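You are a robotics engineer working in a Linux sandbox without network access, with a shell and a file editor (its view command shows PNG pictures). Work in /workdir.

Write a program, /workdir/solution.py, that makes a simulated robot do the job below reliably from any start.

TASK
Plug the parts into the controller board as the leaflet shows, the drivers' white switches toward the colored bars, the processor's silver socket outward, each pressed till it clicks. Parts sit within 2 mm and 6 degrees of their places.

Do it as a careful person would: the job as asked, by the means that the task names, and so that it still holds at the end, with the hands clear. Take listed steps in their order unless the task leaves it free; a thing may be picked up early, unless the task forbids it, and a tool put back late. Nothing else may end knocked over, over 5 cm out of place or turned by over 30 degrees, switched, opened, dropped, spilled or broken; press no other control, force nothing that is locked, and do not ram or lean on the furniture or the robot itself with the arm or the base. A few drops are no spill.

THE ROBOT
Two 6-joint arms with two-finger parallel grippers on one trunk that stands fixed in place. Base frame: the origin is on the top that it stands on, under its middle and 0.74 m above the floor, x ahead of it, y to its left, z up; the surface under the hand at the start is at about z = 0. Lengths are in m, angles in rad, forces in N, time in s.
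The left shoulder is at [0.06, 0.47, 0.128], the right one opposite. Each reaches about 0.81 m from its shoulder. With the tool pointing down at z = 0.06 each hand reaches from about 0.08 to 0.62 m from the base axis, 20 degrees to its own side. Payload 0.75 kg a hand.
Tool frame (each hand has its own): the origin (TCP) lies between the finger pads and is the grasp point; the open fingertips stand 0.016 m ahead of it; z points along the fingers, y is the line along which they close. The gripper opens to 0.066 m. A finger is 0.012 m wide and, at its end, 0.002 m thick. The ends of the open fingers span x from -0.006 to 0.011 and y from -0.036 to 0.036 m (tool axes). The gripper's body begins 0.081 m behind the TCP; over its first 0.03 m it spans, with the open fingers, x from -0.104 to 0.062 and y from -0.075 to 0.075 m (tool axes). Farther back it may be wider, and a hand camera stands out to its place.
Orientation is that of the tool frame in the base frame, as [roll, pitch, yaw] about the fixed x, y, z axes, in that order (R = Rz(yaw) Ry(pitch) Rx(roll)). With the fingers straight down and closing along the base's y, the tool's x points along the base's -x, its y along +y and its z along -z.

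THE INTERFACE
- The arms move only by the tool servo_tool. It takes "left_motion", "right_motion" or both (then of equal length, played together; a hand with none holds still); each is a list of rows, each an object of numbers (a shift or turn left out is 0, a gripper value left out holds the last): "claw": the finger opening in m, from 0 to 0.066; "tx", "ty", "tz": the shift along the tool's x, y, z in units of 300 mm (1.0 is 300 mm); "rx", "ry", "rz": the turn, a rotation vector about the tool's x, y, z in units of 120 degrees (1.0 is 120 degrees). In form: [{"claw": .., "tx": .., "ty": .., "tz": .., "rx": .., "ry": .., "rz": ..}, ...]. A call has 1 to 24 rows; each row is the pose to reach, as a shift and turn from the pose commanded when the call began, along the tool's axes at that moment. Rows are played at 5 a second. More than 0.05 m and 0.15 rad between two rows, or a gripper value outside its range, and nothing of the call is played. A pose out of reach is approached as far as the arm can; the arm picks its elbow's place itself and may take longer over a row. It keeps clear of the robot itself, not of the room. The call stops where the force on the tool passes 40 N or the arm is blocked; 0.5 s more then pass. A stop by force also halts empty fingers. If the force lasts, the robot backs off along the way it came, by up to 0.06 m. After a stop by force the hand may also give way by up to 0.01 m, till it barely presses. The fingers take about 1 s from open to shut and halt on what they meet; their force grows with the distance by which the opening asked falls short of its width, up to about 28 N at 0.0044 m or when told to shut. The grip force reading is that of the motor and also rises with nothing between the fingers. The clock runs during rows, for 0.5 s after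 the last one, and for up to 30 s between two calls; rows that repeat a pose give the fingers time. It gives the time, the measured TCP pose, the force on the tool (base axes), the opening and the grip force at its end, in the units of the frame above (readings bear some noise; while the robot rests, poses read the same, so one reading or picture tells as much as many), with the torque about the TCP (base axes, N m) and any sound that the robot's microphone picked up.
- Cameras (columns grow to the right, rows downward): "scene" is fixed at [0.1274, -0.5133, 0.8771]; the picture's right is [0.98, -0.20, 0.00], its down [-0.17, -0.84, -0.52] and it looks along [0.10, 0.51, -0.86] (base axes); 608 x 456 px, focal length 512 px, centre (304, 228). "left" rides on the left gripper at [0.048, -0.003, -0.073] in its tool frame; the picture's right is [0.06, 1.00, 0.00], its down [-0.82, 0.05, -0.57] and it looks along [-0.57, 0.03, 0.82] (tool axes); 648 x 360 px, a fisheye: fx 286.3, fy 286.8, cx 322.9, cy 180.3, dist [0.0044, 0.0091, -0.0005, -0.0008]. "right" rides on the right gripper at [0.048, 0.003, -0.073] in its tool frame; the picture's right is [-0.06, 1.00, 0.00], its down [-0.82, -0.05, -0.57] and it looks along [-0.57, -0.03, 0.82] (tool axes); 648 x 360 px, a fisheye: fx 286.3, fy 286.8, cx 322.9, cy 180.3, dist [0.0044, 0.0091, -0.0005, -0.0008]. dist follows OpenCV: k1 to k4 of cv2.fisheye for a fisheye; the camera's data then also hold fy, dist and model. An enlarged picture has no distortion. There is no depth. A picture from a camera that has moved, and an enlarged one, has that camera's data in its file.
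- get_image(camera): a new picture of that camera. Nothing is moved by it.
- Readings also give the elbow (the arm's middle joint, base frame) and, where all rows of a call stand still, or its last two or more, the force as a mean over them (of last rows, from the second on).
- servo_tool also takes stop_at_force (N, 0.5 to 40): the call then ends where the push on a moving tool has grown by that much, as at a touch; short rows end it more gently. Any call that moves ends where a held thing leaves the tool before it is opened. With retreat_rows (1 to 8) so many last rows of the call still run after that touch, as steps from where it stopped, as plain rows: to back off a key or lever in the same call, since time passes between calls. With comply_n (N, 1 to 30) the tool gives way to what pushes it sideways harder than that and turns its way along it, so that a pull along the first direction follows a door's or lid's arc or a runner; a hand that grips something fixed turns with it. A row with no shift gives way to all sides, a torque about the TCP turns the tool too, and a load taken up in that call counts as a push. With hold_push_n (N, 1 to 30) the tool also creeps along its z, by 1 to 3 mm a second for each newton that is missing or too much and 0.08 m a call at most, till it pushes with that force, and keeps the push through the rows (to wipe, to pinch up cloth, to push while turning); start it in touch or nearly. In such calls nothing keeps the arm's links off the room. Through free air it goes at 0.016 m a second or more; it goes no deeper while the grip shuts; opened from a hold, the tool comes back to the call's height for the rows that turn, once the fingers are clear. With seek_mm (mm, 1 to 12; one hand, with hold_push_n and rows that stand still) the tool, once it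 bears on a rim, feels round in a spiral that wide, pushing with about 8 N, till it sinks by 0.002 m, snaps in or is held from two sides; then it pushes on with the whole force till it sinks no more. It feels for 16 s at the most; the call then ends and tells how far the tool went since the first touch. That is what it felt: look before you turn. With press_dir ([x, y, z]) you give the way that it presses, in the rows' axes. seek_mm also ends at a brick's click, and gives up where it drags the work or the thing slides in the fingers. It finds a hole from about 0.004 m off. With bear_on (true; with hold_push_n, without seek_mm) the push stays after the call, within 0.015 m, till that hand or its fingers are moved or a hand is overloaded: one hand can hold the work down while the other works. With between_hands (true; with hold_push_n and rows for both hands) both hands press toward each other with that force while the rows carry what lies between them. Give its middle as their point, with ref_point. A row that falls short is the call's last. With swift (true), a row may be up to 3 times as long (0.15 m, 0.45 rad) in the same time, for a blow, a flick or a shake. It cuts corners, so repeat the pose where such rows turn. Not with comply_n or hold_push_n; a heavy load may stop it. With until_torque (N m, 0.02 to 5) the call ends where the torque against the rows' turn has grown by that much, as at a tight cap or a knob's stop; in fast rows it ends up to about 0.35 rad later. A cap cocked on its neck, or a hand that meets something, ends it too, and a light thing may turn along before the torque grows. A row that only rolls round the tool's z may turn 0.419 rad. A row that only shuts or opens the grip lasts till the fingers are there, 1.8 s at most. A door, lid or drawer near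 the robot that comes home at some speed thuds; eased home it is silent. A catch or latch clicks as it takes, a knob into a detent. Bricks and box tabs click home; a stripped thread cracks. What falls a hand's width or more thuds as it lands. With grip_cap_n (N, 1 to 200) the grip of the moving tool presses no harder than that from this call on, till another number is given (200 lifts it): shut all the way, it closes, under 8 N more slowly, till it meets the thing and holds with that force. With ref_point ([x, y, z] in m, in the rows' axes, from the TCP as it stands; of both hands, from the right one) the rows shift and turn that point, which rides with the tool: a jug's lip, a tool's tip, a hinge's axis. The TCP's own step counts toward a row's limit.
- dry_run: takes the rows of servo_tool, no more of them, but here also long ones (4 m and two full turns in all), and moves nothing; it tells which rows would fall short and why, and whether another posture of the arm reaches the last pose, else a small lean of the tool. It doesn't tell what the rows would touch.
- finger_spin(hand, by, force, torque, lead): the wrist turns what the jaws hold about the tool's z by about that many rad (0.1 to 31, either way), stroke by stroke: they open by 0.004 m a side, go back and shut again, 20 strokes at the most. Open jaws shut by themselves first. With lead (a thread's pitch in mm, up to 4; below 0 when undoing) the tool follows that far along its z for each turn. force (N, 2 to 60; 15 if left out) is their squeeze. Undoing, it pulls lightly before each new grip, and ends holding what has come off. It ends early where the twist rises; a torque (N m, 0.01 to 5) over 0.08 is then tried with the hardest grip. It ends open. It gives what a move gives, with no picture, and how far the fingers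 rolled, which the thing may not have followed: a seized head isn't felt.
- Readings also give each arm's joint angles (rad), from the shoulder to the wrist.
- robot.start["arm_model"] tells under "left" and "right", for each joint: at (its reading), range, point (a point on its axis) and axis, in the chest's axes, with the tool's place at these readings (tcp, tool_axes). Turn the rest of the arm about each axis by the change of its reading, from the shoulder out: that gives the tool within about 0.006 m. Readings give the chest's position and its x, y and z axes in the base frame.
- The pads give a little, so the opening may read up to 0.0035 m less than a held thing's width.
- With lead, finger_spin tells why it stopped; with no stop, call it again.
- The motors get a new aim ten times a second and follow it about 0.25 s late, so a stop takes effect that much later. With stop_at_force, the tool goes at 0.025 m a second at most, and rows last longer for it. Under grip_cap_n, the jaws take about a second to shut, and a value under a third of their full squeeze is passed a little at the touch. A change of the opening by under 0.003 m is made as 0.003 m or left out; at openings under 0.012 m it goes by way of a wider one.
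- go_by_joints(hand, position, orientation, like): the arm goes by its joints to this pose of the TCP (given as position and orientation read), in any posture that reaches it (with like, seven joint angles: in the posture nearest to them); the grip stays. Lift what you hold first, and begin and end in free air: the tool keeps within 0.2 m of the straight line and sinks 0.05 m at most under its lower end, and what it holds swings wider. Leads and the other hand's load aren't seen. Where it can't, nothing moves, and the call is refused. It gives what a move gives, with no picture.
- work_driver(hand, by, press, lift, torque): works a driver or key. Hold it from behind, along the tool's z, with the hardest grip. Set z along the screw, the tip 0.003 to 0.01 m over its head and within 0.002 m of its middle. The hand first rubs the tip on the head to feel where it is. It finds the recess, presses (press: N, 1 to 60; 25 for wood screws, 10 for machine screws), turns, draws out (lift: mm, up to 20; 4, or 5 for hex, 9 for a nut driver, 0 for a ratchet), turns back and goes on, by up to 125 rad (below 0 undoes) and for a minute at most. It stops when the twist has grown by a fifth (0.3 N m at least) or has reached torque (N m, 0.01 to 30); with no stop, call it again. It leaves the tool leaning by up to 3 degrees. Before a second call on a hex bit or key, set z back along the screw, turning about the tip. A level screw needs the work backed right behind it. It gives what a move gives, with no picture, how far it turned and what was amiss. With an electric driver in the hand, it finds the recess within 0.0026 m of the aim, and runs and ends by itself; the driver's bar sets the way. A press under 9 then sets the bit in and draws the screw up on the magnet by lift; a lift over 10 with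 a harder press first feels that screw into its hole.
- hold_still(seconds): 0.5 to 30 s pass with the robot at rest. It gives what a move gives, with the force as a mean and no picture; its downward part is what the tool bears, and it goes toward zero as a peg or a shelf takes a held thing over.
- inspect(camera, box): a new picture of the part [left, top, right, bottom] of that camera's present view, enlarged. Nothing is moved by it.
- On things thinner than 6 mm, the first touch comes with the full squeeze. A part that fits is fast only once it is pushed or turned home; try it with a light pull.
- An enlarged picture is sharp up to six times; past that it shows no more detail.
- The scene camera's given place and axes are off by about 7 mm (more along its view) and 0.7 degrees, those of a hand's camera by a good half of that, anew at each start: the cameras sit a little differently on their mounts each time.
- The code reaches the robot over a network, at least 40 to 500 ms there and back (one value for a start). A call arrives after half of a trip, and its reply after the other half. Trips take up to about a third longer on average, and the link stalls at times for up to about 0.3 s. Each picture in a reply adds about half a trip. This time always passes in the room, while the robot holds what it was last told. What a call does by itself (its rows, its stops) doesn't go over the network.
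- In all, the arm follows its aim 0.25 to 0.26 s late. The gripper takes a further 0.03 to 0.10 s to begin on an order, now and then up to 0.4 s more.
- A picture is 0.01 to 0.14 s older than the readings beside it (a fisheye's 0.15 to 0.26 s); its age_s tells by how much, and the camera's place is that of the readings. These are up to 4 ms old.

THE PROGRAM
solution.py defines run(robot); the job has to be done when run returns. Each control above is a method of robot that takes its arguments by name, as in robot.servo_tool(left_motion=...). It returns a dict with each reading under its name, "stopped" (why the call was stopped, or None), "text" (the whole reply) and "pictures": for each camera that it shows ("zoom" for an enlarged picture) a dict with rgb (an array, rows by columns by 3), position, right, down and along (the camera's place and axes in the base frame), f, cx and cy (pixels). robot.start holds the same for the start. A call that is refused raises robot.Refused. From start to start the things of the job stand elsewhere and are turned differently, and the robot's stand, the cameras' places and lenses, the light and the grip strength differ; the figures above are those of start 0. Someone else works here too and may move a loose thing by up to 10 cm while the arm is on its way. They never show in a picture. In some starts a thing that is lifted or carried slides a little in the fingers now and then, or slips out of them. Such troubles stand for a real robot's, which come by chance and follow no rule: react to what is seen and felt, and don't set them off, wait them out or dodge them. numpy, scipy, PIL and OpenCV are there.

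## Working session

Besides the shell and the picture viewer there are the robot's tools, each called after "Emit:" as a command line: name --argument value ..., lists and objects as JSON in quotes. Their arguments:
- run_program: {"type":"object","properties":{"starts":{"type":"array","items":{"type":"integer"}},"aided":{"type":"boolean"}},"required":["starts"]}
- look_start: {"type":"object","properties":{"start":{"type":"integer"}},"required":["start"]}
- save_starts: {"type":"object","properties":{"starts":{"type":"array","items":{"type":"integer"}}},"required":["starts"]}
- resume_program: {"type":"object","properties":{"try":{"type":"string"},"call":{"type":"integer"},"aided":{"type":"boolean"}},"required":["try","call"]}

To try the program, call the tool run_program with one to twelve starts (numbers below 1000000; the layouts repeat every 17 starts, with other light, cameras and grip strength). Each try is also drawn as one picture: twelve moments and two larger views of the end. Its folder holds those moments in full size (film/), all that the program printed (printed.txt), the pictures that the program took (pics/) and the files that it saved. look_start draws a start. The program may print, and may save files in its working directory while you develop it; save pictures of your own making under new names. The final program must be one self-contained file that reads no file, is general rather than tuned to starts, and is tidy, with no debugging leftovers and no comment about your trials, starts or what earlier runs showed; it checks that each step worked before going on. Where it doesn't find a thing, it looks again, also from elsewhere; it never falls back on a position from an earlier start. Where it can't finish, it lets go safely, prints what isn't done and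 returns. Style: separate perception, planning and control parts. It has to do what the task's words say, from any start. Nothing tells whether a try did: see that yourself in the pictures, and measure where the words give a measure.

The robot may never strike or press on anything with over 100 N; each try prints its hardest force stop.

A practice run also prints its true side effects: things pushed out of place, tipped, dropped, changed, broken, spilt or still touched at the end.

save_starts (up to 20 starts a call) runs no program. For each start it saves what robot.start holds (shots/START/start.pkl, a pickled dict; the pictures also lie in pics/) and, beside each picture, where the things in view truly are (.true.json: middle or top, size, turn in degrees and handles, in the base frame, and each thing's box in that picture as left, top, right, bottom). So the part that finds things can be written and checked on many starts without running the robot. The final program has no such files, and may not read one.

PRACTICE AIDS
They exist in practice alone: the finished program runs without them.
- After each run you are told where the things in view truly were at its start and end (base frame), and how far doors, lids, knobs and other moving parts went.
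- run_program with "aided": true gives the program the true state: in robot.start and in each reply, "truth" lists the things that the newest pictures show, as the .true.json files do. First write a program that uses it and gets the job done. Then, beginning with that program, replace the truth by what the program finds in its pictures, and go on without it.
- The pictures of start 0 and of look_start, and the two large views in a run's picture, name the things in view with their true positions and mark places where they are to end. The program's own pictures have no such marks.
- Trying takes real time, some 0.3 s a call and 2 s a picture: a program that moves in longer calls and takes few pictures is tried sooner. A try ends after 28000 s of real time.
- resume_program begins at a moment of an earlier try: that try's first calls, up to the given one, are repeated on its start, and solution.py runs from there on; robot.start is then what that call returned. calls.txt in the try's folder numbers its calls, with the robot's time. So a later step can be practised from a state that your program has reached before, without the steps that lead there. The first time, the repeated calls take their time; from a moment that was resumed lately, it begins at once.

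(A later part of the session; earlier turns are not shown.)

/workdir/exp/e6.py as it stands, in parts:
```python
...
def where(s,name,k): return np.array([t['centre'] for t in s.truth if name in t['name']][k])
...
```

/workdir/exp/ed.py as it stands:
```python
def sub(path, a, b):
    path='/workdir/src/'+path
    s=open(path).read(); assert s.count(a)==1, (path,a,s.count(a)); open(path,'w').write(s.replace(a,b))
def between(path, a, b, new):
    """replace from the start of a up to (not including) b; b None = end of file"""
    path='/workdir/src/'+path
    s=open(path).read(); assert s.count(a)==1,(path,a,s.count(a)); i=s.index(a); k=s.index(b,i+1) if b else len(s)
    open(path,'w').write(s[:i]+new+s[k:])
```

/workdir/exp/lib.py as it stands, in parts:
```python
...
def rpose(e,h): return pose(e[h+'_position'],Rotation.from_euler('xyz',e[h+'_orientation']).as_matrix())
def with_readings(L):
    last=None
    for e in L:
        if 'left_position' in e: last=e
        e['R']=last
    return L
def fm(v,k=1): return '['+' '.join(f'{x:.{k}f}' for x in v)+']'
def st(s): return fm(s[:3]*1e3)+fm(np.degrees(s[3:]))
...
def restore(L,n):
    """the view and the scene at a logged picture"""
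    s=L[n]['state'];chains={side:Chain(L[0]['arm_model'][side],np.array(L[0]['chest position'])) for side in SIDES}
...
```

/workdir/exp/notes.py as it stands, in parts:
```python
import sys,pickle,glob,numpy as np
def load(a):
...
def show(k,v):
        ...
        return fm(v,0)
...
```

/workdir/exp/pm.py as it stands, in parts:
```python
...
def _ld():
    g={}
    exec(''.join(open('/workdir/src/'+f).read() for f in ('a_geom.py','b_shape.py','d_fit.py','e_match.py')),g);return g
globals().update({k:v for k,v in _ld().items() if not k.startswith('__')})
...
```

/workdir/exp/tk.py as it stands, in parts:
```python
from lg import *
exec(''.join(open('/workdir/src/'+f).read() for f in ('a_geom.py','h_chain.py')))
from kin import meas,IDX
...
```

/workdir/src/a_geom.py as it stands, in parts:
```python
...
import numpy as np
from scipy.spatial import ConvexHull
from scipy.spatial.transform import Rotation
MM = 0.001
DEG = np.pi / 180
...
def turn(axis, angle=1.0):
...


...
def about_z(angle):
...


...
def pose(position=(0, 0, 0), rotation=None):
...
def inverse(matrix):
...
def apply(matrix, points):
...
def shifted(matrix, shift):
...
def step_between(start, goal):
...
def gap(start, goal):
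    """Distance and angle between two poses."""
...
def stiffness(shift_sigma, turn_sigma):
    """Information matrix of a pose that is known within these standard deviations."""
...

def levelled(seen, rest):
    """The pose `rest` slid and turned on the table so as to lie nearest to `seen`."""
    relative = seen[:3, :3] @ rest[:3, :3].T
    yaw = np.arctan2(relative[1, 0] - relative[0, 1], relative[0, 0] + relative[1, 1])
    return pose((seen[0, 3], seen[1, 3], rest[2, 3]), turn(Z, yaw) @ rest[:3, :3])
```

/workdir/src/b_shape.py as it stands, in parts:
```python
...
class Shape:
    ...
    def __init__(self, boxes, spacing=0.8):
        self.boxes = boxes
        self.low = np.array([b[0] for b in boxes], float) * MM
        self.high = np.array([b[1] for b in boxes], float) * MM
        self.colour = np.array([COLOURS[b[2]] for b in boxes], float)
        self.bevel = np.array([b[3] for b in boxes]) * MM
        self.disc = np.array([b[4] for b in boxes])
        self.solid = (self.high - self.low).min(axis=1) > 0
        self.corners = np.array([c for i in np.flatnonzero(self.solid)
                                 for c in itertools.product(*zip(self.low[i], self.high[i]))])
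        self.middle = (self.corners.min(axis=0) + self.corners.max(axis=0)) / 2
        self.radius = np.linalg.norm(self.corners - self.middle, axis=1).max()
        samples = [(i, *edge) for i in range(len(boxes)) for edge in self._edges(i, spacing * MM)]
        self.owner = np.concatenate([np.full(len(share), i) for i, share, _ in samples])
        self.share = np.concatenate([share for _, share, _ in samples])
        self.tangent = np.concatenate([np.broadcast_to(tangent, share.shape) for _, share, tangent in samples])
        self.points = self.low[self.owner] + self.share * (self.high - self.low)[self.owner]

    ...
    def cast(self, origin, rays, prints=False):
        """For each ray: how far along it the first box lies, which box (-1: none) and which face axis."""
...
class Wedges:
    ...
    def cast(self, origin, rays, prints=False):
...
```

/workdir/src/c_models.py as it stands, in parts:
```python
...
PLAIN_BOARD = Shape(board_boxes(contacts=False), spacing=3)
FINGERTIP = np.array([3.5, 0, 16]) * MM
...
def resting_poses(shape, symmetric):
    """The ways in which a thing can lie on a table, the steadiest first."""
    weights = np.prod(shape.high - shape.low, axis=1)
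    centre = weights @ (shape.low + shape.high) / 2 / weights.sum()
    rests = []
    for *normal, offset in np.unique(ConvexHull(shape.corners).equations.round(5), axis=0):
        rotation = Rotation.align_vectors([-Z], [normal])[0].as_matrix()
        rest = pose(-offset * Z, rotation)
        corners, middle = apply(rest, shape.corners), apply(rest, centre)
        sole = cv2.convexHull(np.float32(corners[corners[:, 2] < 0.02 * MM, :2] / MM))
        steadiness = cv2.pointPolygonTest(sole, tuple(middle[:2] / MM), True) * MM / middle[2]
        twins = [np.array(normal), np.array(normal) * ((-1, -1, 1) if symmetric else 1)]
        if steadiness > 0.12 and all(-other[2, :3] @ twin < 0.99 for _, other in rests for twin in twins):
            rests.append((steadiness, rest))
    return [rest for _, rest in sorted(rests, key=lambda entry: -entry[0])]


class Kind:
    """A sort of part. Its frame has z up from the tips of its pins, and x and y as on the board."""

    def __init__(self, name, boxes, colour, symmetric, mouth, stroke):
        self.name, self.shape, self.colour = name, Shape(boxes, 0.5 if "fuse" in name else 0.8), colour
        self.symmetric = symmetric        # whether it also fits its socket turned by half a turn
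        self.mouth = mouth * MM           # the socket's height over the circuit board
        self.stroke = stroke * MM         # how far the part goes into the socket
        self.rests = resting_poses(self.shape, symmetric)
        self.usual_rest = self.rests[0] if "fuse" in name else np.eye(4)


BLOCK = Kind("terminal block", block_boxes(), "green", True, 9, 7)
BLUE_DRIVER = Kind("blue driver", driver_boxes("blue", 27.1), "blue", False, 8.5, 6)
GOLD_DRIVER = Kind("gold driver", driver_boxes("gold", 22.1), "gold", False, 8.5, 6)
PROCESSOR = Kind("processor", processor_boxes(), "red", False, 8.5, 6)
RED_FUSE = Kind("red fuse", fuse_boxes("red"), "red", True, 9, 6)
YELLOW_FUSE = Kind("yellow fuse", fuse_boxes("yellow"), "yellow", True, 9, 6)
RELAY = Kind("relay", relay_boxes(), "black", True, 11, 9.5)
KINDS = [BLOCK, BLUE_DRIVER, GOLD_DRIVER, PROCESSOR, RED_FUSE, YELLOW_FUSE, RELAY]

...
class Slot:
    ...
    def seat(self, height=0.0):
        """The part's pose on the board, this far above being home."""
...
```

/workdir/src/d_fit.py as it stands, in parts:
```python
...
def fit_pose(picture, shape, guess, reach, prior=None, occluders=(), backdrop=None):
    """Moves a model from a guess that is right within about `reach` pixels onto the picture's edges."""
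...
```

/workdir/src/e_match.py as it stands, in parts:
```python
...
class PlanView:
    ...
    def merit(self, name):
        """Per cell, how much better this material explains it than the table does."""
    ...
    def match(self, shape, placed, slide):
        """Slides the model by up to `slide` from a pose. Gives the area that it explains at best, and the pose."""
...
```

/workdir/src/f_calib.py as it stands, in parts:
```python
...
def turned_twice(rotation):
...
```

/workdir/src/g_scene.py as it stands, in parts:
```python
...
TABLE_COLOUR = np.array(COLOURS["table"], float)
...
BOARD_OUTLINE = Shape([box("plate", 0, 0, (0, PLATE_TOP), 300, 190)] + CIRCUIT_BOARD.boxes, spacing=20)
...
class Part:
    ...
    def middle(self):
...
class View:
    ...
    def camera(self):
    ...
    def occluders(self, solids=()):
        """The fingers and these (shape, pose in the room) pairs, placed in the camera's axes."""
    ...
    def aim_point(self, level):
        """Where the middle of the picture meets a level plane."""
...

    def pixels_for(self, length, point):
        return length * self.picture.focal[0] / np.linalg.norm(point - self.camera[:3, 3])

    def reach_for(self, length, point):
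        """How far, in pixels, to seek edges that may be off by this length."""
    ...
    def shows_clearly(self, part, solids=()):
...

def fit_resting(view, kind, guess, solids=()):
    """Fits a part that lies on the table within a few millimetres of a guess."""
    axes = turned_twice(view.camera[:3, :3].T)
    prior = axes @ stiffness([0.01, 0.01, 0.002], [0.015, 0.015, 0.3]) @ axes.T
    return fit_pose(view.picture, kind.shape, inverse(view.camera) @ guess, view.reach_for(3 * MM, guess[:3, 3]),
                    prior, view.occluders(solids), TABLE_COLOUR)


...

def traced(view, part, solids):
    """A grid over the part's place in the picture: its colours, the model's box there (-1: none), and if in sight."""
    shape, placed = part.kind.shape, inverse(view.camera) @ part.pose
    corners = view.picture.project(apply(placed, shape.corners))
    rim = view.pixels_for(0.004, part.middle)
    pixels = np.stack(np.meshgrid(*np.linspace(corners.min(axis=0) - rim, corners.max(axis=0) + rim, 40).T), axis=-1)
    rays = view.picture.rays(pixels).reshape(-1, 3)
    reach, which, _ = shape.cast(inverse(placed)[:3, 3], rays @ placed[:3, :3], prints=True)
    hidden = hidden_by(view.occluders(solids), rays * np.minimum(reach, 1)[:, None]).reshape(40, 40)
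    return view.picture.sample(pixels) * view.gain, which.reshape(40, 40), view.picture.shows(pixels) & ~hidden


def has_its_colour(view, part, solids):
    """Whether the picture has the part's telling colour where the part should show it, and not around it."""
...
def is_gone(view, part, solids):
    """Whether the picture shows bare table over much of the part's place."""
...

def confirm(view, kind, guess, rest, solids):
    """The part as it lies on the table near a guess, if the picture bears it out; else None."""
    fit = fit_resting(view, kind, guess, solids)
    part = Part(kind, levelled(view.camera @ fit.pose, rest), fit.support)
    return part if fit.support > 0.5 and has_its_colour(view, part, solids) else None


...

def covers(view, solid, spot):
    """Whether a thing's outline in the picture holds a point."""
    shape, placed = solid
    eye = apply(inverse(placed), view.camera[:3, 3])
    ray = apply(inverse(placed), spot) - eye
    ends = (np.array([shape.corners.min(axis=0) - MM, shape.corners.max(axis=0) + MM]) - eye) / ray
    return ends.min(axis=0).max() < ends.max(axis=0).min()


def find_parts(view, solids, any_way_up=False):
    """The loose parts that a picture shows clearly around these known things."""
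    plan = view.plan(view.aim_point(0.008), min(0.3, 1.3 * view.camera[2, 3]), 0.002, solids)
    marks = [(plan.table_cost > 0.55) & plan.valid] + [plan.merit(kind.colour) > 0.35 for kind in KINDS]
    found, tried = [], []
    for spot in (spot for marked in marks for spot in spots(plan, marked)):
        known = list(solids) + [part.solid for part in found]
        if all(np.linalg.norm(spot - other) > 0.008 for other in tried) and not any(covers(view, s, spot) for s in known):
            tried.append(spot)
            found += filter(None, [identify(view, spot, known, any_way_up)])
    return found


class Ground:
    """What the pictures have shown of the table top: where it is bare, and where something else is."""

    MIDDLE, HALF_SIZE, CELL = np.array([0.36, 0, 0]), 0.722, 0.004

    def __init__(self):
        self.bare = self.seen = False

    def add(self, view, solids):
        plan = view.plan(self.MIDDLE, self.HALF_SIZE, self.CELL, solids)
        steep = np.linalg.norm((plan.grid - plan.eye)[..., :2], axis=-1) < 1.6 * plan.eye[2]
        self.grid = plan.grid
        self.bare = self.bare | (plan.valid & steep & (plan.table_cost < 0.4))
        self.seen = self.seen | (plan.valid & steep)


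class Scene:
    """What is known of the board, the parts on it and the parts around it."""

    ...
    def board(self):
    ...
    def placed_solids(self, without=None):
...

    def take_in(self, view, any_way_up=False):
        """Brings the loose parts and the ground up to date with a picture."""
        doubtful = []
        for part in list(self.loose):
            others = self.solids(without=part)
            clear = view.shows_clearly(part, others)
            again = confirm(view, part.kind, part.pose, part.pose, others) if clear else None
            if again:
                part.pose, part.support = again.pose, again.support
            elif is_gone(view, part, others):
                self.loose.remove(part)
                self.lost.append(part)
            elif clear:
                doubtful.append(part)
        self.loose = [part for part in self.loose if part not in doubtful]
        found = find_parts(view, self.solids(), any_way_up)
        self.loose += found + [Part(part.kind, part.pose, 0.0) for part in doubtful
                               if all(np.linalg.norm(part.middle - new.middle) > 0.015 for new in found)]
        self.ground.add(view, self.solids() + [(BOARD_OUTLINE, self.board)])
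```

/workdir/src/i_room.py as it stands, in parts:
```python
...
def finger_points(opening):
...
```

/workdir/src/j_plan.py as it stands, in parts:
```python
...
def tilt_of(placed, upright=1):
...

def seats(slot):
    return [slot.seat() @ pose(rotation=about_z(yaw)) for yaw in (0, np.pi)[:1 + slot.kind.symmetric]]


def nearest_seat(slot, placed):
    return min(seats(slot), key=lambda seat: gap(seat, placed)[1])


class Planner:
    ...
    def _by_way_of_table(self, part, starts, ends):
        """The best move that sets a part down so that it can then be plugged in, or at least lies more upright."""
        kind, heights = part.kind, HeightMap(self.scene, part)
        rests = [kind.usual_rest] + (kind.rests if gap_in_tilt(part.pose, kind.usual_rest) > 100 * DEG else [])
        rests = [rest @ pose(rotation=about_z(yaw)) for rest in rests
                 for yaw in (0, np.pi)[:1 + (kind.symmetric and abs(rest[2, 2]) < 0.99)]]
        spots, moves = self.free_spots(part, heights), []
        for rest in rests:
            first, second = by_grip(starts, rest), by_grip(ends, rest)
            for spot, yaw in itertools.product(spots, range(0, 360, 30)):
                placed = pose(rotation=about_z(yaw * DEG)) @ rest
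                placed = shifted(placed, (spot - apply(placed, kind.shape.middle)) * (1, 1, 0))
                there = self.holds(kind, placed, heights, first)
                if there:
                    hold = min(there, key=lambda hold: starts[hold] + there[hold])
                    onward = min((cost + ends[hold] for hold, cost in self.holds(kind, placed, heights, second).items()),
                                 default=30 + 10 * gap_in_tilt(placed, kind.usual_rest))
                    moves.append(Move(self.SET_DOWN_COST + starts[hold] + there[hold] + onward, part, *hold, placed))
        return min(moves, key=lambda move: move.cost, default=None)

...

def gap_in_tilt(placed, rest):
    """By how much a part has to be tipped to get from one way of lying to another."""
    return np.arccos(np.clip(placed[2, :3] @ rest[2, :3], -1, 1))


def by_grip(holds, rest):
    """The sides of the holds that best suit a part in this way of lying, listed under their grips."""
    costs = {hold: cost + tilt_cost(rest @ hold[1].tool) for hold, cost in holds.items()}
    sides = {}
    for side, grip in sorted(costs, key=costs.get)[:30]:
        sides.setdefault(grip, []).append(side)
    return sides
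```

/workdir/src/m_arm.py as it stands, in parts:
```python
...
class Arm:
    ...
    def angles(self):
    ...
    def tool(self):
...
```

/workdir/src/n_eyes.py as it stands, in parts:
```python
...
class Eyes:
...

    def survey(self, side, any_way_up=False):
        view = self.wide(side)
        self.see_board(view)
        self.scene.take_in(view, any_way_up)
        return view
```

View /workdir/tmp/a.png

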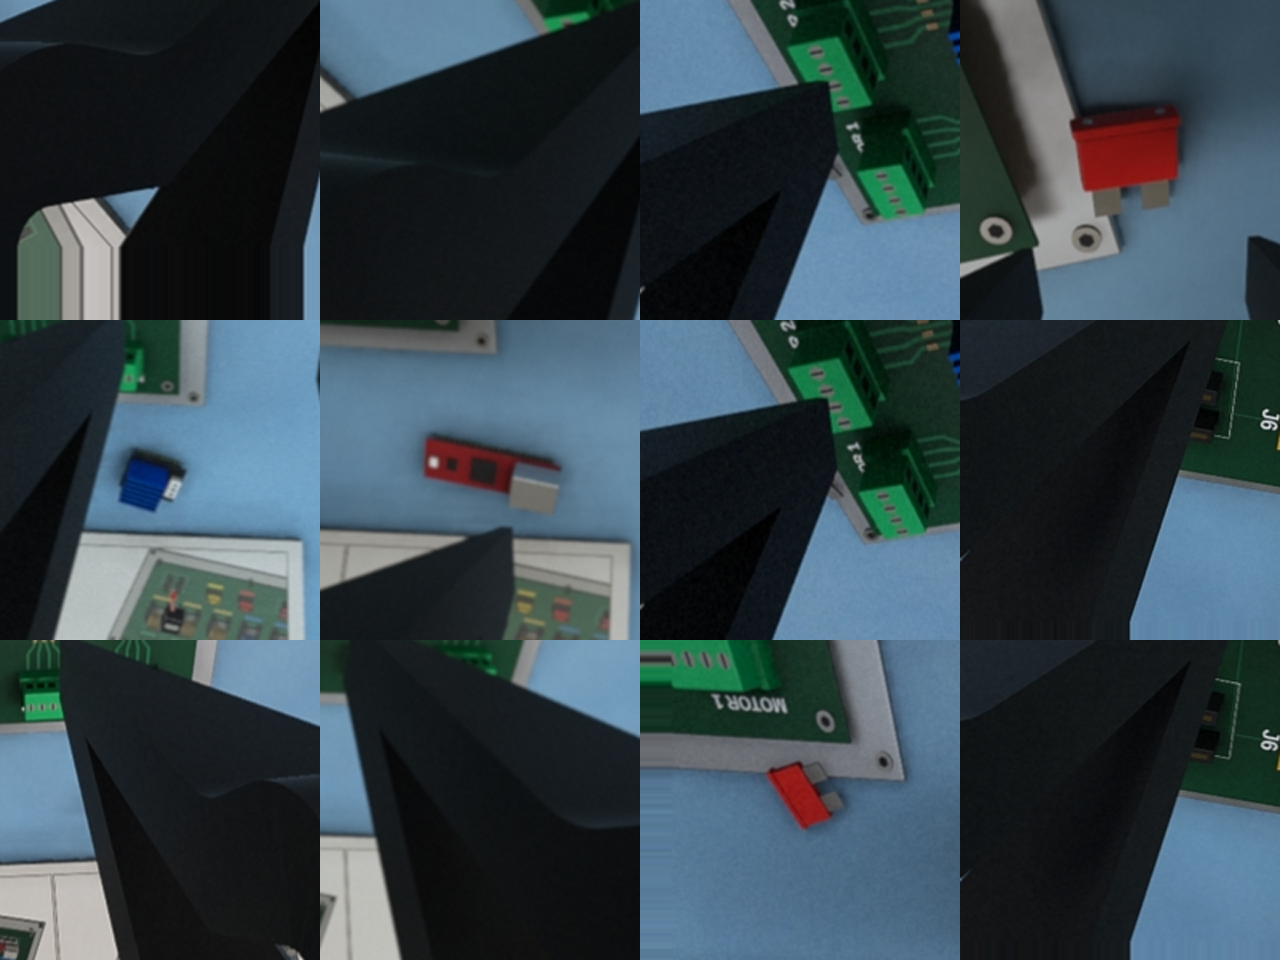

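```bash
cd /workdir; python exp/notes.py 21:211 MOVE,MISHAP,pick,atgrip,setdown 0-2000 | grep -B4 -A3 MISHAP | cut -c1-150; echo; python exp/notes.py 21:219 MOVE,MISHAP,pick,atgrip,setdown 0-2000 | grep -B4 -A3 MISHAP | cut -c1-150; cat exp/tr.py exp/v9.py
```

```text
145 pick  kind=terminal block sup=0.949 [-0.5 -1.5 0.5][0.1 0.1 1.6]
149 atgrip  [0.2 0.7 0.4][0.1 -0.1 -0.1] bias=[-1 -0 1 0 -1 -1]
166 MOVE MOTOR 3 kind=terminal block side=right at=[481 -19 11] w=13.9 tilt=10
168 pick  kind=terminal block sup=0.928 [0.2 -0.9 -0.1][0.4 -0.4 -0.4]
177 MISHAP  text=the fingers did not get down around the terminal block
180 MOVE table kind=terminal block side=left at=[481 -20 11] w=21 tilt=30
185 pick  kind=terminal block sup=0.925 [-0.0 0.2 -0.4][0.1 0.1 -0.3]
191 atgrip  [0.2 -0.0 1.2][0.1 0.1 0.1] bias=[-2 1 -0 2 3 -0]
--
412 atgrip  [-0.2 -0.4 0.1][-0.1 0.2 -0.2] bias=[-3 -6 1 2 -2 -4]
428 MOVE 10 A kind=yellow fuse side=left at=[445 75 2] w=18 tilt=1.67
432 pick  kind=yellow fuse sup=0.77 [-0.4 -0.2 0.7][-1.0 0.1 0.0]
439 atgrip  [0.4 0.7 -0.9][0.2 -0.1 -0.1] bias=[-1 3 4 0 -6 -1]
440 MISHAP  text=the yellow fuse was not gripped
443 MOVE table kind=yellow fuse side=left at=[445 75 2] w=18 tilt=1.67
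446 pick  kind=yellow fuse sup=0.868 [-1.9 1.7 -0.6][-0.7 0.1 0.1]
452 atgrip  [-0.7 -0.3 0.5][0.0 0.1 -0.2] bias=[0 -0 -3 0 0 -1]
453 MISHAP  text=the yellow fuse was not gripped
456 MOVE table kind=yellow fuse side=left at=[443 76 2] w=18 tilt=8.33
459 pick  kind=yellow fuse sup=0.817 [-0.8 2.8 0.5][-1.0 0.1 -0.1]
463 atgrip  [0.4 -0.1 0.6][-0.1 -0.2 -0.1] bias=[0 4 -1 0 -2 -1]
464 MISHAP  text=the yellow fuse was not gripped
467 MOVE table kind=yellow fuse side=left at=[442 79 2] w=18 tilt=8.33
470 MOVE table kind=yellow fuse side=left at=[447 79 2] w=18 tilt=1.67
473 pick  kind=yellow fuse sup=0.781 [0.1 0.2 0.2][-0.9 0.1 -0.3]

367 atgrip  [-0.0 -0.1 -0.2][-0.0 0.2 -0.4] bias=[-0 1 1 2 1 -3]
386 MOVE 20 A kind=red fuse side=left at=[301 219 2] w=18 tilt=1.67
389 pick  kind=red fuse sup=0.713 [-0.2 -1.9 1.2][-1.1 -1.9 -1.5]
393 atgrip  [-0.4 -0.0 0.4][0.0 -0.0 0.1] bias=[1 -3 0 -1 -0 3]
394 MISHAP  text=the red fuse was not gripped
397 MOVE table kind=red fuse side=left at=[301 217 2] w=18 tilt=8.33
399 pick  kind=red fuse sup=0.809 [-2.9 0.5 1.0][-1.0 -1.8 0.8]
403 atgrip  [-0.1 -0.1 0.5][0.2 -0.1 -0.0] bias=[0 -2 2 0 -3 3]
404 MISHAP  text=the red fuse was not gripped
407 MOVE table kind=red fuse side=left at=[299 218 2] w=18 tilt=18.3
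409 MOVE table kind=red fuse side=left at=[296 223 2] w=18 tilt=11.7
411 pick  kind=red fuse sup=0.831 [0.2 0.4 -0.5][-0.8 -1.5 0.3]
from lg import *
import sys
from notes import load
L=load(sys.argv[1]);name=sys.argv[2];lo,hi=map(int,sys.argv[3].split('-'));seen=set()
for e in L[lo:hi+1]:
    for x in e.get('truth') or []:
        k=(tuple(x['centre']),x['yaw'],x['tilt'])
        if name in x['name'] and k not in seen: seen.add(k);print(e['n'],e['call'],e['tag'],k)
from lib import *
from notes import load
import sys
L=load(sys.argv[1]);ns=[int(a) for a in sys.argv[2].split(',')]
ims=[]
for n in ns:
    while not L[n]['pics']: n+=1
    im=cv2.resize(pic(L[n])['rgb'],(432,432),interpolation=cv2.INTER_AREA).copy();cv2.putText(im,str(n),(5,20),0,0.7,(255,255,0),2);ims.append(im)
show(ims,min(3,len(ims)))
```

```bash
cd /workdir/exp; cat > w2.py <<'EOF'
from lib import *
from notes import load
import sys
for run in ['21:%d'%s for s in (205,208,209,210,211,212,213,214,215,216,218,219)]:
    L=with_readings(load(run))
    for e in L:
        for n in e.get('notes',[]):
            if n['what']=='pick' and 'fuse' in n['kind']:
                v,sc=restore(L,e['n']);side=v.side
                t=[x for x in e['truth'] if x['name']==n['kind']]
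                k=e['n']
                while not any(m['what']=='atgrip' for m in L[k].get('notes',[])) and k<e['n']+12:k+=1
                c=sc.calibration;tool=c.tool(side,c.chains[side].angles(rpose(L[k]['R'],side)))
                tip=apply(tool,FINGERTIP);low=apply(tool,finger_points(0.029))[:,2].min()
                print(run,e['n'],n['kind'],side,'true',fm(np.array(t[0]['centre'])*1e3,0) if t else None,t and t[0]['tilt'],'tip',fm(tip*1e3),'low %.1f'%(low*1e3),'tilt %.0f'%np.degrees(tilt_of(tool,-1)),'w %.1f'%(L[k+1]['R'][side+'_width']*1e3),'f',fm(L[k][side+'_force'],0))
EOF
python w2.py
```

```text
21:205 436 red fuse right true [566 -293 2] 87 tip [571.1 -292.0 6.9] low 3.6 tilt 39 w 17.8 f [-6 -1 -2]
21:205 460 yellow fuse right true [117 -107 2] 87 tip [118.6 -104.2 1.7] low 1.5 tilt 2 w 16.8 f [0 1 3]
21:205 475 yellow fuse right true [153 -98 2] 87 tip [152.9 -95.8 3.7] low 0.5 tilt 38 w 17.8 f [0 2 4]
21:208 369 yellow fuse right true [157 -133 2] 87 tip [162.2 -134.4 4.6] low 0.7 tilt 48 w 18.0 f [5 2 4]
21:208 401 red fuse left true [422 43 2] 87 tip [421.5 44.3 2.1] low 1.3 tilt 8 w 16.8 f [-8 9 0]
21:208 418 red fuse left true [105 130 2] 87 tip [106.8 129.5 4.5] low 0.8 tilt 48 w 18.0 f [-1 -0 4]
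21:209 435 red fuse right true [243 -268 2] 87 tip [247.1 -274.2 3.9] low 0.1 tilt 48 w 18.0 f [7 -1 -0]
21:209 461 yellow fuse right true [493 -272 2] 87 tip [495.3 -275.3 -0.1] low -0.3 tilt 2 w 16.8 f [10 4 -3]
21:209 480 yellow fuse right true [102 -113 2] 87 tip [106.4 -117.1 6.6] low 2.8 tilt 48 w 18.0 f [2 5 -4]
21:210 411 yellow fuse right true [323 -197 2] 87 tip [315.3 -195.0 4.4] low 0.6 tilt 48 w 18.1 f [-1 -5 3]
21:210 439 red fuse left true [232 196 2] 87 tip [222.9 196.3 4.5] low 0.7 tilt 48 w 18.1 f [-1 -0 6]
21:211 391 red fuse left true [486 102 2] 87 tip [484.5 101.6 1.5] low 1.4 tilt 2 w 18.0 f [10 -8 -2]
21:211 408 red fuse left true [179 135 2] 87 tip [177.1 136.1 4.5] low 0.7 tilt 48 w 18.0 f [1 4 7]
21:211 432 yellow fuse left true [444 75 2] 87 tip [445.1 74.2 5.4] low 5.3 tilt 2 w 0.0 f [7 -6 -2]
21:211 446 yellow fuse left true [442 78 2] 87 tip [442.0 74.8 5.5] low 5.3 tilt 2 w 0.0 f [-0 0 -4]
21:211 459 yellow fuse left true [441 80 2] 87 tip [442.6 77.2 6.7] low 5.9 tilt 8 w 0.0 f [-1 2 1]
21:211 473 yellow fuse left true [446 80 2] 87 tip [446.1 78.4 1.8] low 1.6 tilt 2 w 16.8 f [8 -9 -3]
21:211 489 yellow fuse left true [179 136 2] 87 tip [176.7 136.5 4.6] low 0.8 tilt 48 w 18.0 f [-0 0 7]
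21:212 415 yellow fuse right true [248 -146 2] 87 tip [252.2 -143.0 4.0] low 0.9 tilt 38 w 18.0 f [1 1 3]
21:212 437 red fuse right true [429 -181 2] 87 tip [432.4 -175.4 0.7] low 0.6 tilt 2 w 17.2 f [-1 -0 3]
21:212 452 red fuse right true [104 -55 2] 87 tip [108.2 -56.4 5.2] low 1.3 tilt 49 w 18.0 f [5 3 7]
21:213 387 yellow fuse left true [124 58 2] 87 tip [128.6 60.9 5.5] low 1.7 tilt 48 w 18.1 f [-2 11 10]
21:213 416 red fuse right true [128 -97 2] 87 tip [130.7 -96.6 2.9] low -0.3 tilt 38 w 18.1 f [-0 2 3]
21:214 388 yellow fuse left true [239 152 2] 87 tip [239.8 152.7 4.8] low 1.0 tilt 48 w 18.1 f [2 2 5]
21:214 413 red fuse right true [484 -293 2] 87 tip [485.1 -296.2 4.8] low 1.6 tilt 38 w 18.1 f [-2 -1 4]
21:215 387 yellow fuse right true [95 -43 2] 87 tip [96.7 -43.9 4.0] low 0.9 tilt 38 w 18.0 f [-3 -8 2]
21:216 440 red fuse right true [149 -173 2] 87 tip [146.5 -174.0 4.0] low 0.2 tilt 48 w 18.0 f [0 -1 4]
21:216 473 yellow fuse left true [275 275 2] 87 tip [272.2 274.8 5.2] low 1.4 tilt 48 w 18.0 f [1 -4 4]
21:218 386 yellow fuse right true [354 -234 2] 87 tip [350.3 -232.9 4.6] low 1.5 tilt 38 w 18.0 f [-3 -4 4]
21:219 363 yellow fuse left true [182 142 2] 87 tip [178.4 137.3 4.9] low 1.7 tilt 38 w 18.0 f [0 0 3]
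21:219 389 red fuse left true [305 218 3] 93 tip [299.9 217.9 7.2] low 7.1 tilt 2 w 0.0 f [1 -0 3]
21:219 399 red fuse left true [301 218 3] 93 tip [296.9 218.5 7.0] low 6.2 tilt 8 w 0.0 f [2 0 3]
21:219 411 red fuse left true [299 224 2] 87 tip [295.4 223.9 4.7] low 3.7 tilt 12 w 16.7 f [0 -1 4]
21:219 425 red fuse left true [164 104 2] 87 tip [157.3 101.8 5.2] low 1.4 tilt 48 w 18.0 f [0 -2 3]
```

```bash
cd /workdir/exp; cat > w3.py <<'EOF'
from notes import *
import sys,glob
for d in sorted(glob.glob('/workdir/runs/%03d_start*'%int(sys.argv[1]))):
    run=sys.argv[1]+':'+d.split('start')[1];L=load(run);out=[];first=False;nm=0;tb=0;att=0;pr=0;low=0
    for e in L:
        if e.get('stopped'): out.append(f"{e['n']} STOP {e['stopped'][:40]}")
        if e.get('heard') and e['heard'] not in('snap',) : out.append(f"{e['n']} heard {e['heard']}")
        for n in e.get('notes',[]):
            w=n['what']
            if w=='MOVE': kind=n['kind'];nm+=1;first=True
            if w=='setdown': tb+=1
            if w=='press' and n['n']==8: pr+=1;out.append(f"{e['n']} press {kind}") if kind!='processor' else 0
            if w=='touch': out.append(f"{e['n']} touch {kind} {n['h']:.1f}")
            if w=='BOARDMOVED': out.append(f"{e['n']} BOARDMOVED "+show('d',n['d']))
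            if w=='SEARCH' and 'at' in n: out.append(f"{e['n']} search")
            if w=='held':
                if (np.linalg.norm(n['d'][:3])>0.003 or np.linalg.norm(n['d'][3:])>0.1) and (kind!='processor' or first): out.append(f"{e['n']} {kind} {'first' if first else 'later'} {n['sup']:.2f}"+show('d',n['d']))
                first=False
    print(run,'moves',nm,'table',tb,'press',pr,'maxF %.0f'%max(e.get(s+'_force',[0,0,0])[2] for e in L for s in('left','right')))
    for o in out: print('     ',o)
EOF
python w3.py 21
```

```text
21:205 moves 19 table 3 press 2 maxF 20
      198 press terminal block
21:208 moves 17 table 1 press 1 maxF 22
21:209 moves 17 table 2 press 2 maxF 21
      378 gold driver later 0.79[2.7 -0.1 -2.1][1.1 7.6 0.3]
      388 press gold driver
21:210 moves 18 table 1 press 1 maxF 21
      181 terminal block later 0.90[1.0 -2.1 0.3][5.1 2.7 2.5]
21:211 moves 23 table 2 press 1 maxF 20
21:212 moves 20 table 2 press 1 maxF 23
21:213 moves 17 table 1 press 1 maxF 19
21:214 moves 16 table 0 press 1 maxF 21
      181 touch terminal block 1.8
21:215 moves 16 table 1 press 1 maxF 20
21:216 moves 19 table 3 press 1 maxF 27
      261 touch blue driver -1.3
      272 press blue driver
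      383 gold driver first 0.81[-1.3 -0.3 2.8][0.9 -2.9 0.1]
21:218 moves 24 table 1 press 1 maxF 25
21:219 moves 20 table 1 press 1 maxF 21
      343 touch processor -0.8
```

```bash
cd /workdir/exp; cp -r ../src ../old/src_run21; cat > /tmp/e2.py <<'EOF'
from ed import *
sub('a_geom.py','from scipy.spatial import ConvexHull','from scipy.optimize import linprog\nfrom scipy.spatial import ConvexHull')
sub('a_geom.py','''def levelled(seen, rest):''','''def gap_in_tilt(placed, rest):
    """By how much a thing has to be tipped to get from one way of lying to another."""
    return np.arccos(np.clip(placed[2, :3] @ rest[2, :3], -1, 1))


def levelled(seen, rest):''')
between('j_plan.py','def gap_in_tilt(placed, rest):','def by_grip','')
sub('b_shape.py','''        samples = [(i, *edge)''','''        volumes = np.prod(self.high - self.low, axis=1)
        self.mass_centre = volumes @ (self.low + self.high) / 2 / volumes.sum()
        samples = [(i, *edge)''')
sub('c_models.py','''    weights = np.prod(shape.high - shape.low, axis=1)
    centre = weights @ (shape.low + shape.high) / 2 / weights.sum()
''','')
sub('c_models.py','apply(rest, shape.corners), apply(rest, centre)','apply(rest, shape.corners), apply(rest, shape.mass_centre)')
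sub('c_models.py','''class Kind:
''','''def settled(shape, placed, floor):
    """The pose in which a thing comes to rest from this one, sinking and tipping onto the heights that `floor` gives."""
    for _ in range(4):
        centre, points = apply(placed, shape.mass_centre), apply(placed, np.vstack([shape.corners, shape.points[::3]]))
        rises = np.c_[np.ones(len(points)), np.cross(points - centre, Z)[:, :2]]
        lift, *tip = linprog([1, 0, 0], -rises, points[:, 2] - floor(points), bounds=[(-1, 1), (-0.2, 0.2), (-0.2, 0.2)]).x
        placed = pose(centre + lift * Z, turn([*tip, 0])) @ shifted(placed, -centre)
        if np.linalg.norm(tip) < 0.02:
            break
    return placed


class Kind:
''')
sub('c_models.py','''        self.usual_rest = self.rests[0] if "fuse" in name else np.eye(4)
''','''        self.usual_rest = self.rests[0] if "fuse" in name else np.eye(4)

    def alike(self, placed):
        """The poses in which the part looks as it does in this one."""
        return [placed @ pose(rotation=about_z(yaw)) for yaw in (0, np.pi)[:1 + self.symmetric]]

    def laid_flat(self, placed):
        """The nearest pose in which the part lies on the bare table."""
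        rests = [twin for rest in self.rests for twin in self.alike(rest)]
        return levelled(placed, min(rests, key=lambda rest: gap_in_tilt(placed, rest)))
''')
between('j_plan.py','def seats(slot):','def nearest_seat','''def seats(slot):
    return slot.kind.alike(slot.seat())


''')
sub('j_plan.py','''        rests = [rest @ pose(rotation=about_z(yaw)) for rest in rests
                 for yaw in (0, np.pi)[:1 + (kind.symmetric and abs(rest[2, 2]) < 0.99)]]
''','''        rests = [twin for rest in rests for twin in (kind.alike(rest) if abs(rest[2, 2]) < 0.99 else [rest])]
''')
EOF
PYTHONPATH=. python /tmp/e2.py; cat > w4.py <<'EOF'
from lib import *
for k in KINDS:
    print(k.name,[(fm(r[2,:3],2),'%.1f'%(apply(r,k.shape.mass_centre)[2]*1e3)) for r in k.rests], len(k.shape.points))
import time
def floor(p): return np.where(p[:,0]>0.004,0.003,0)
t=time.time();r=RED_FUSE.usual_rest;r=shifted(r,-apply(r,RED_FUSE.shape.middle)*(1,1,0));s=settled(RED_FUSE.shape,r,floor);print(time.time()-t,st(step_between(r,s)),apply(s,RED_FUSE.shape.middle))
EOF
python w4.py
```

```text
terminal block [('[-0.00 0.00 -1.00]', '9.8'), ('[0.00 1.00 0.00]', '7.0'), ('[0.00 0.00 1.00]', '11.9'), ('[1.00 0.00 0.00]', '10.5')] 616
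blue driver [('[-0.00 0.00 -1.00]', '12.4'), ('[0.00 0.00 1.00]', '14.7'), ('[0.99 0.00 -0.17]', '11.0'), ('[-0.99 0.00 -0.17]', '11.0'), ('[-0.00 -1.00 -0.06]', '13.4'), ('[0.00 0.82 -0.57]', '13.9'), ('[0.00 0.90 0.44]', '19.2')] 2456
gold driver [('[-0.00 0.00 -1.00]', '9.3'), ('[0.00 0.00 1.00]', '12.8'), ('[0.97 0.00 -0.24]', '11.0'), ('[-0.97 0.00 -0.24]', '11.0'), ('[-0.00 -1.00 -0.08]', '13.8'), ('[0.00 0.90 0.44]', '17.9'), ('[-0.00 -0.90 0.44]', '14.5')] 2312
processor [('[0.00 0.00 1.00]', '13.5'), ('[0.00 0.99 -0.14]', '9.3'), ('[-0.00 -0.99 -0.14]', '9.3'), ('[-0.00 0.00 -1.00]', '10.0'), ('[0.91 0.00 0.42]', '19.4'), ('[1.00 0.00 0.00]', '19.1')] 2276
red fuse [('[0.00 1.00 0.03]', '2.5'), ('[-0.00 0.00 -1.00]', '6.5'), ('[1.00 0.00 0.05]', '9.3')] 656
yellow fuse [('[0.00 1.00 0.03]', '2.5'), ('[-0.00 0.00 -1.00]', '6.5'), ('[1.00 0.00 0.05]', '9.3')] 656
relay [('[-0.00 0.00 -1.00]', '13.1'), ('[0.00 1.00 0.00]', '12.9'), ('[1.00 0.00 0.00]', '13.0'), ('[0.00 0.00 1.00]', '22.8')] 738
0.004391908645629883 [0.1 -0.0 1.8][-0.7 -12.4 0.0] [ 0.     -0.      0.0043]
```

```bash
cd /workdir/exp; cat > /tmp/e3.py <<'EOF'
from ed import *
between('g_scene.py','def fit_resting(view, kind, guess, solids=()):','def traced(view','''def fit_resting(view, kind, guess, solids, tilt_sigma=0.015):
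    """Fits a part that lies within a few millimetres of a guess."""
    axes = turned_twice(view.camera[:3, :3].T)
    prior = axes @ stiffness([0.01, 0.01, 0.002], [tilt_sigma, tilt_sigma, 0.3]) @ axes.T
    backdrop = TABLE_COLOUR if gap(guess, kind.laid_flat(guess))[0] < 0.1 * MM else None
    return fit_pose(view.picture, kind.shape, inverse(view.camera) @ guess, view.reach_for(3 * MM, guess[:3, 3]),
                    prior, view.occluders(solids), backdrop)


def patches(plan, marked):
    """The marked patches that are of a part's size: the middle of each, and the share of bare table around it."""
    square = np.ones((3, 3), np.uint8)
    marked = cv2.morphologyEx(cv2.morphologyEx(np.uint8(marked), cv2.MORPH_CLOSE, square), cv2.MORPH_OPEN, square)
    _, labels, stats, _ = cv2.connectedComponentsWithStats(marked)
    areas = stats[:, cv2.CC_STAT_AREA] * (plan.cell / MM) ** 2
    for label in np.flatnonzero((areas > 50) & (areas < 4500)):
        patch = np.uint8(labels == label)
        ring = (cv2.dilate(patch, square, iterations=int(0.014 / plan.cell)) > patch) & plan.valid
        if label and ring.any():
            yield plan.grid[patch > 0].mean(axis=0), np.mean(plan.table_cost[ring] < 0.5)


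''')
between('g_scene.py','def confirm(view, kind, guess, rest, solids):','class Ground:','''def covers(view, solid, spot):
    """Whether a thing's outline in the picture holds a point."""
    shape, placed = solid
    eye = apply(inverse(placed), view.camera[:3, 3])
    ray = apply(inverse(placed), spot) - eye
    ends = (np.array([shape.corners.min(axis=0) - MM, shape.corners.max(axis=0) + MM]) - eye) / ray
    return ends.min(axis=0).max() < ends.max(axis=0).min()


def colour_matches(view, plan, spot, kind, rests, level=0.0):
    """The ways in which a part, lying at a level, may explain the colours at a spot: each with the area explained."""
    for rest in rests:
        half_turn = kind.symmetric and abs(rest[2, 2]) > 0.99
        for yaw in np.arange(0, 180 if half_turn else 360, 15) * DEG:
            placed = pose(level * Z, about_z(yaw)) @ rest
            placed = shifted(placed, (spot - apply(placed, kind.shape.middle)) * (1, 1, 0))
            area, placed = plan.match(kind.shape, placed, 0.02)
            if area > 40 * MM ** 2 and covers(view, (kind.shape, placed), spot):
                yield area, Part(kind, placed)


def likeliest(matches, count):
    """The parts of the best matches, leaving out near twins."""
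    matches, parts = sorted(matches, key=lambda match: -match[0]), []
    for area, part in matches:
        is_new = all(part.kind is not other.kind or gap(part.pose, other.pose)[1] > 20 * DEG for other in parts)
        if is_new and len(parts) < count and area > 0.55 * matches[0][0]:
            parts.append(part)
    return parts


def best_part(parts):
    return max(filter(None, parts), key=lambda part: part.support, default=None)


class Finder:
    """Brings a scene's loose parts up to date with one picture. The kinds that are sought may lie any way up, and on the board."""

    def __init__(self, scene, view, sought=()):
        self.scene, self.view, self.sought = scene, view, sought

    def update(self):
        scene, doubtful = self.scene, []
        for part in list(scene.loose):
            others = scene.solids(without=part)
            clear = self.view.shows_clearly(part, others)
            again = self.confirm(part) if clear else None
            if again:
                part.pose, part.support = again.pose, again.support
            elif is_gone(self.view, part, others) or clear and part.support == 0:
                scene.loose.remove(part)
                scene.lost.append(part)
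            elif clear:
                doubtful.append(part)
        scene.loose = [part for part in scene.loose if part not in doubtful]
        self.find_on_table()
        for kind in self.sought:
            self.find_on_board(kind)
        scene.loose += [Part(part.kind, part.pose, 0.0) for part in doubtful
                        if all(np.linalg.norm(part.middle - other.middle) > 0.015 for other in scene.loose)]

    def confirm(self, guess):
        """The part as it lies near a guess, flat on the table or propped on the board, if the picture bears it out."""
        view, kind, solids = self.view, guess.kind, self.scene.solids(without=guess)
        starts = [guess.pose]
        for start in (kind.laid_flat(guess.pose), settled(kind.shape, kind.laid_flat(guess.pose), self.scene.floor)):
            if all(abs(start[2, 3] - other[2, 3]) > 0.5 * MM or gap_in_tilt(start, other) > 2 * DEG for other in starts):
                starts.append(view.in_line(Part(kind, start), guess.middle))
        fits = [(fit_resting(view, kind, start, solids), start) for start in starts]
        part = best_part(Part(kind, levelled(view.camera @ fit.pose, start), fit.support) for fit, start in fits)
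        return part if part.support > 0.5 and has_its_colour(view, part, solids) else None

    def find_on_table(self):
        view, tried = self.view, []
        plan = view.plan(view.aim_point(0.008), min(0.3, 1.3 * view.camera[2, 3]), 0.002, self.scene.solids())
        marks = [(plan.table_cost > 0.55) & plan.valid] + [plan.merit(kind.colour) > 0.35 for kind in KINDS]
        for spot, bare in (patch for marked in marks for patch in patches(plan, marked)):
            is_new = all(np.linalg.norm(spot - other) > 0.008 for other in tried)
            if is_new and bare > 0.25 and not any(covers(view, solid, spot) for solid in self.scene.solids()):
                tried.append(spot)
                self._identify(spot)

    def _identify(self, spot):
        plan = self.view.plan(spot, 0.08, 0.0016, self.scene.solids())
        kinds = [kind for kind in KINDS if np.sum(plan.merit(kind.colour) > 0.3) * plan.cell ** 2 > 30 * MM ** 2]
        matches = [match for kind in kinds for match in
                   colour_matches(self.view, plan, spot, kind, kind.rests if kind in self.sought else [kind.usual_rest])]
        self._accept(best_part(map(self.confirm, likeliest(matches, 12 if self.sought else 6))), 0.55)

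    def find_on_board(self, kind):
        pass

    def _accept(self, part, least_support):
        if part and part.support > least_support and self.view.shows_clearly(part, self.scene.solids()):
            self.scene.loose.append(part)


''')
sub('g_scene.py','''    def pixels_for(self, length, point):''','''    def in_line(self, part, point):
        """The part's pose, slid level so that its middle shows where a point does."""
        sight = point - self.camera[:3, 3]
        return shifted(part.pose, point + sight * (part.middle[2] - point[2]) / sight[2] - part.middle)

    def pixels_for(self, length, point):''')
between('g_scene.py','    def take_in(self, view, any_way_up=False):',None,'''    def floor(self, points):
        """The height of the table, the board or a plugged part under each of these points."""
        above, reach = points.mean(axis=0) + 20 * Z, np.inf
        rays = points * (1, 1, 0) - above
        for shape, placed in [(PLAIN_BOARD, self.board)] + self.placed_solids():
            reach = np.minimum(reach, shape.cast(apply(inverse(placed), above), rays @ placed[:3, :3])[0])
        return above[2] * (1 - np.minimum(reach, 1))

    def take_in(self, view, sought=()):
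        """Brings the loose parts and the ground up to date with a picture."""
        Finder(self, view, sought).update()
        self.ground.add(view, self.solids() + [(BOARD_OUTLINE, self.board)])
''')
sub('n_eyes.py','''    def survey(self, side, any_way_up=False):''','''    def survey(self, side, sought=()):''')
sub('n_eyes.py','self.scene.take_in(view, any_way_up)','self.scene.take_in(view, sought)')
EOF
PYTHONPATH=. python /tmp/e3.py; cat > w5.py <<'EOF'
from lib import *
from notes import load
import time
for run,kind,ns in (('21:215',RED_FUSE,(419,421,437,439)),('21:218',RED_FUSE,(424,422,431,447,454)),('21:219',RED_FUSE,(389,399,411)),('21:211',YELLOW_FUSE,(432,446,473)),('21:211',RED_FUSE,(391,))):
    L=load(run)
    for n in ns:
        if 'state' not in L[n]: print(n,'no pic');continue
        v,sc=restore(L,n);p=[p for p in sc.loose if p.kind is kind][0];t=[x for x in L[n]['truth'] if x['name']==kind.name]
        if not v.shows_clearly(p,sc.solids(without=p)): print(run,n,'not clear');continue
        t0=time.time();out=[]
        for start in (kind.laid_flat(p.pose),settled(kind.shape,kind.laid_flat(p.pose),sc.floor)):
            s=v.in_line(Part(kind,start),p.middle);f=fit_resting(v,kind,s,sc.solids(without=p));out.append('%.2f z%.1f t%.0f'%(f.support,Part(kind,s).middle[2]*1e3,np.degrees(gap_in_tilt(s,kind.laid_flat(s)))))
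        q=Finder(sc,v).confirm(p)
        print(run,n,'d %.2f'%np.linalg.norm(v.camera[:3,3]-p.middle),out,q and fm(q.middle*1e3),t and (t[0]['centre'],t[0]['tilt']),'%.2fs'%(time.time()-t0))
EOF
python w5.py
```

```text
21:215 419 d 0.34 ['0.87 z2.4 t0', '0.81 z4.5 t10'] [428.8 126.1 2.4] ([0.431, 0.123, 0.005], 91) 0.17s
21:215 421 d 0.35 ['0.87 z2.4 t0', '0.93 z4.3 t10'] [429.4 125.8 4.3] ([0.431, 0.123, 0.005], 91) 0.13s
21:215 437 d 0.34 ['0.86 z2.4 t0', '0.83 z4.3 t10'] [429.1 126.0 2.4] ([0.431, 0.123, 0.005], 91) 0.12s
21:215 439 d 0.34 ['0.87 z2.4 t0', '0.94 z4.3 t10'] [429.5 125.4 4.3] ([0.431, 0.123, 0.005], 91) 0.14s
21:218 424 not clear
21:218 422 d 0.34 ['0.82 z2.4 t0', '0.90 z4.2 t9'] [262.3 -95.7 4.2] ([0.263, -0.094, 0.004], 89) 0.14s
21:218 431 d 0.13 ['0.73 z2.4 t0', '0.92 z4.0 t9'] [261.4 -95.2 4.0] ([0.263, -0.094, 0.004], 89) 0.17s
21:218 447 not clear
21:218 454 d 0.14 ['0.73 z2.4 t0', '0.92 z4.0 t9'] [261.4 -95.0 4.0] ([0.263, -0.094, 0.004], 89) 0.16s
21:219 389 d 0.14 ['0.72 z2.4 t0', '0.72 z2.4 t0'] [301.4 217.2 2.4] ([0.305, 0.218, 0.003], 93) 0.12s
21:219 399 d 0.13 ['0.81 z2.4 t0', '0.88 z3.0 t4'] [298.7 217.5 3.0] ([0.301, 0.218, 0.003], 93) 0.16s
21:219 411 d 0.14 ['0.83 z2.4 t0', '0.83 z2.4 t0'] [295.9 223.3 2.4] ([0.299, 0.224, 0.002], 87) 0.12s
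21:211 432 d 0.14 ['0.77 z2.4 t0', '0.77 z2.4 t0'] [444.8 74.8 2.4] ([0.444, 0.075, 0.002], 87) 0.12s
21:211 446 d 0.14 ['0.87 z2.4 t0', '0.87 z2.4 t0'] [442.8 76.5 2.4] ([0.442, 0.078, 0.002], 87) 0.12s
21:211 473 d 0.14 ['0.78 z2.4 t0', '0.78 z2.4 t0'] [446.7 79.7 2.4] ([0.446, 0.08, 0.002], 87) 0.12s
21:211 391 d 0.14 ['0.85 z2.4 t0', '0.85 z2.4 t0'] [485.9 101.6 2.4] ([0.486, 0.102, 0.002], 87) 0.12s
```

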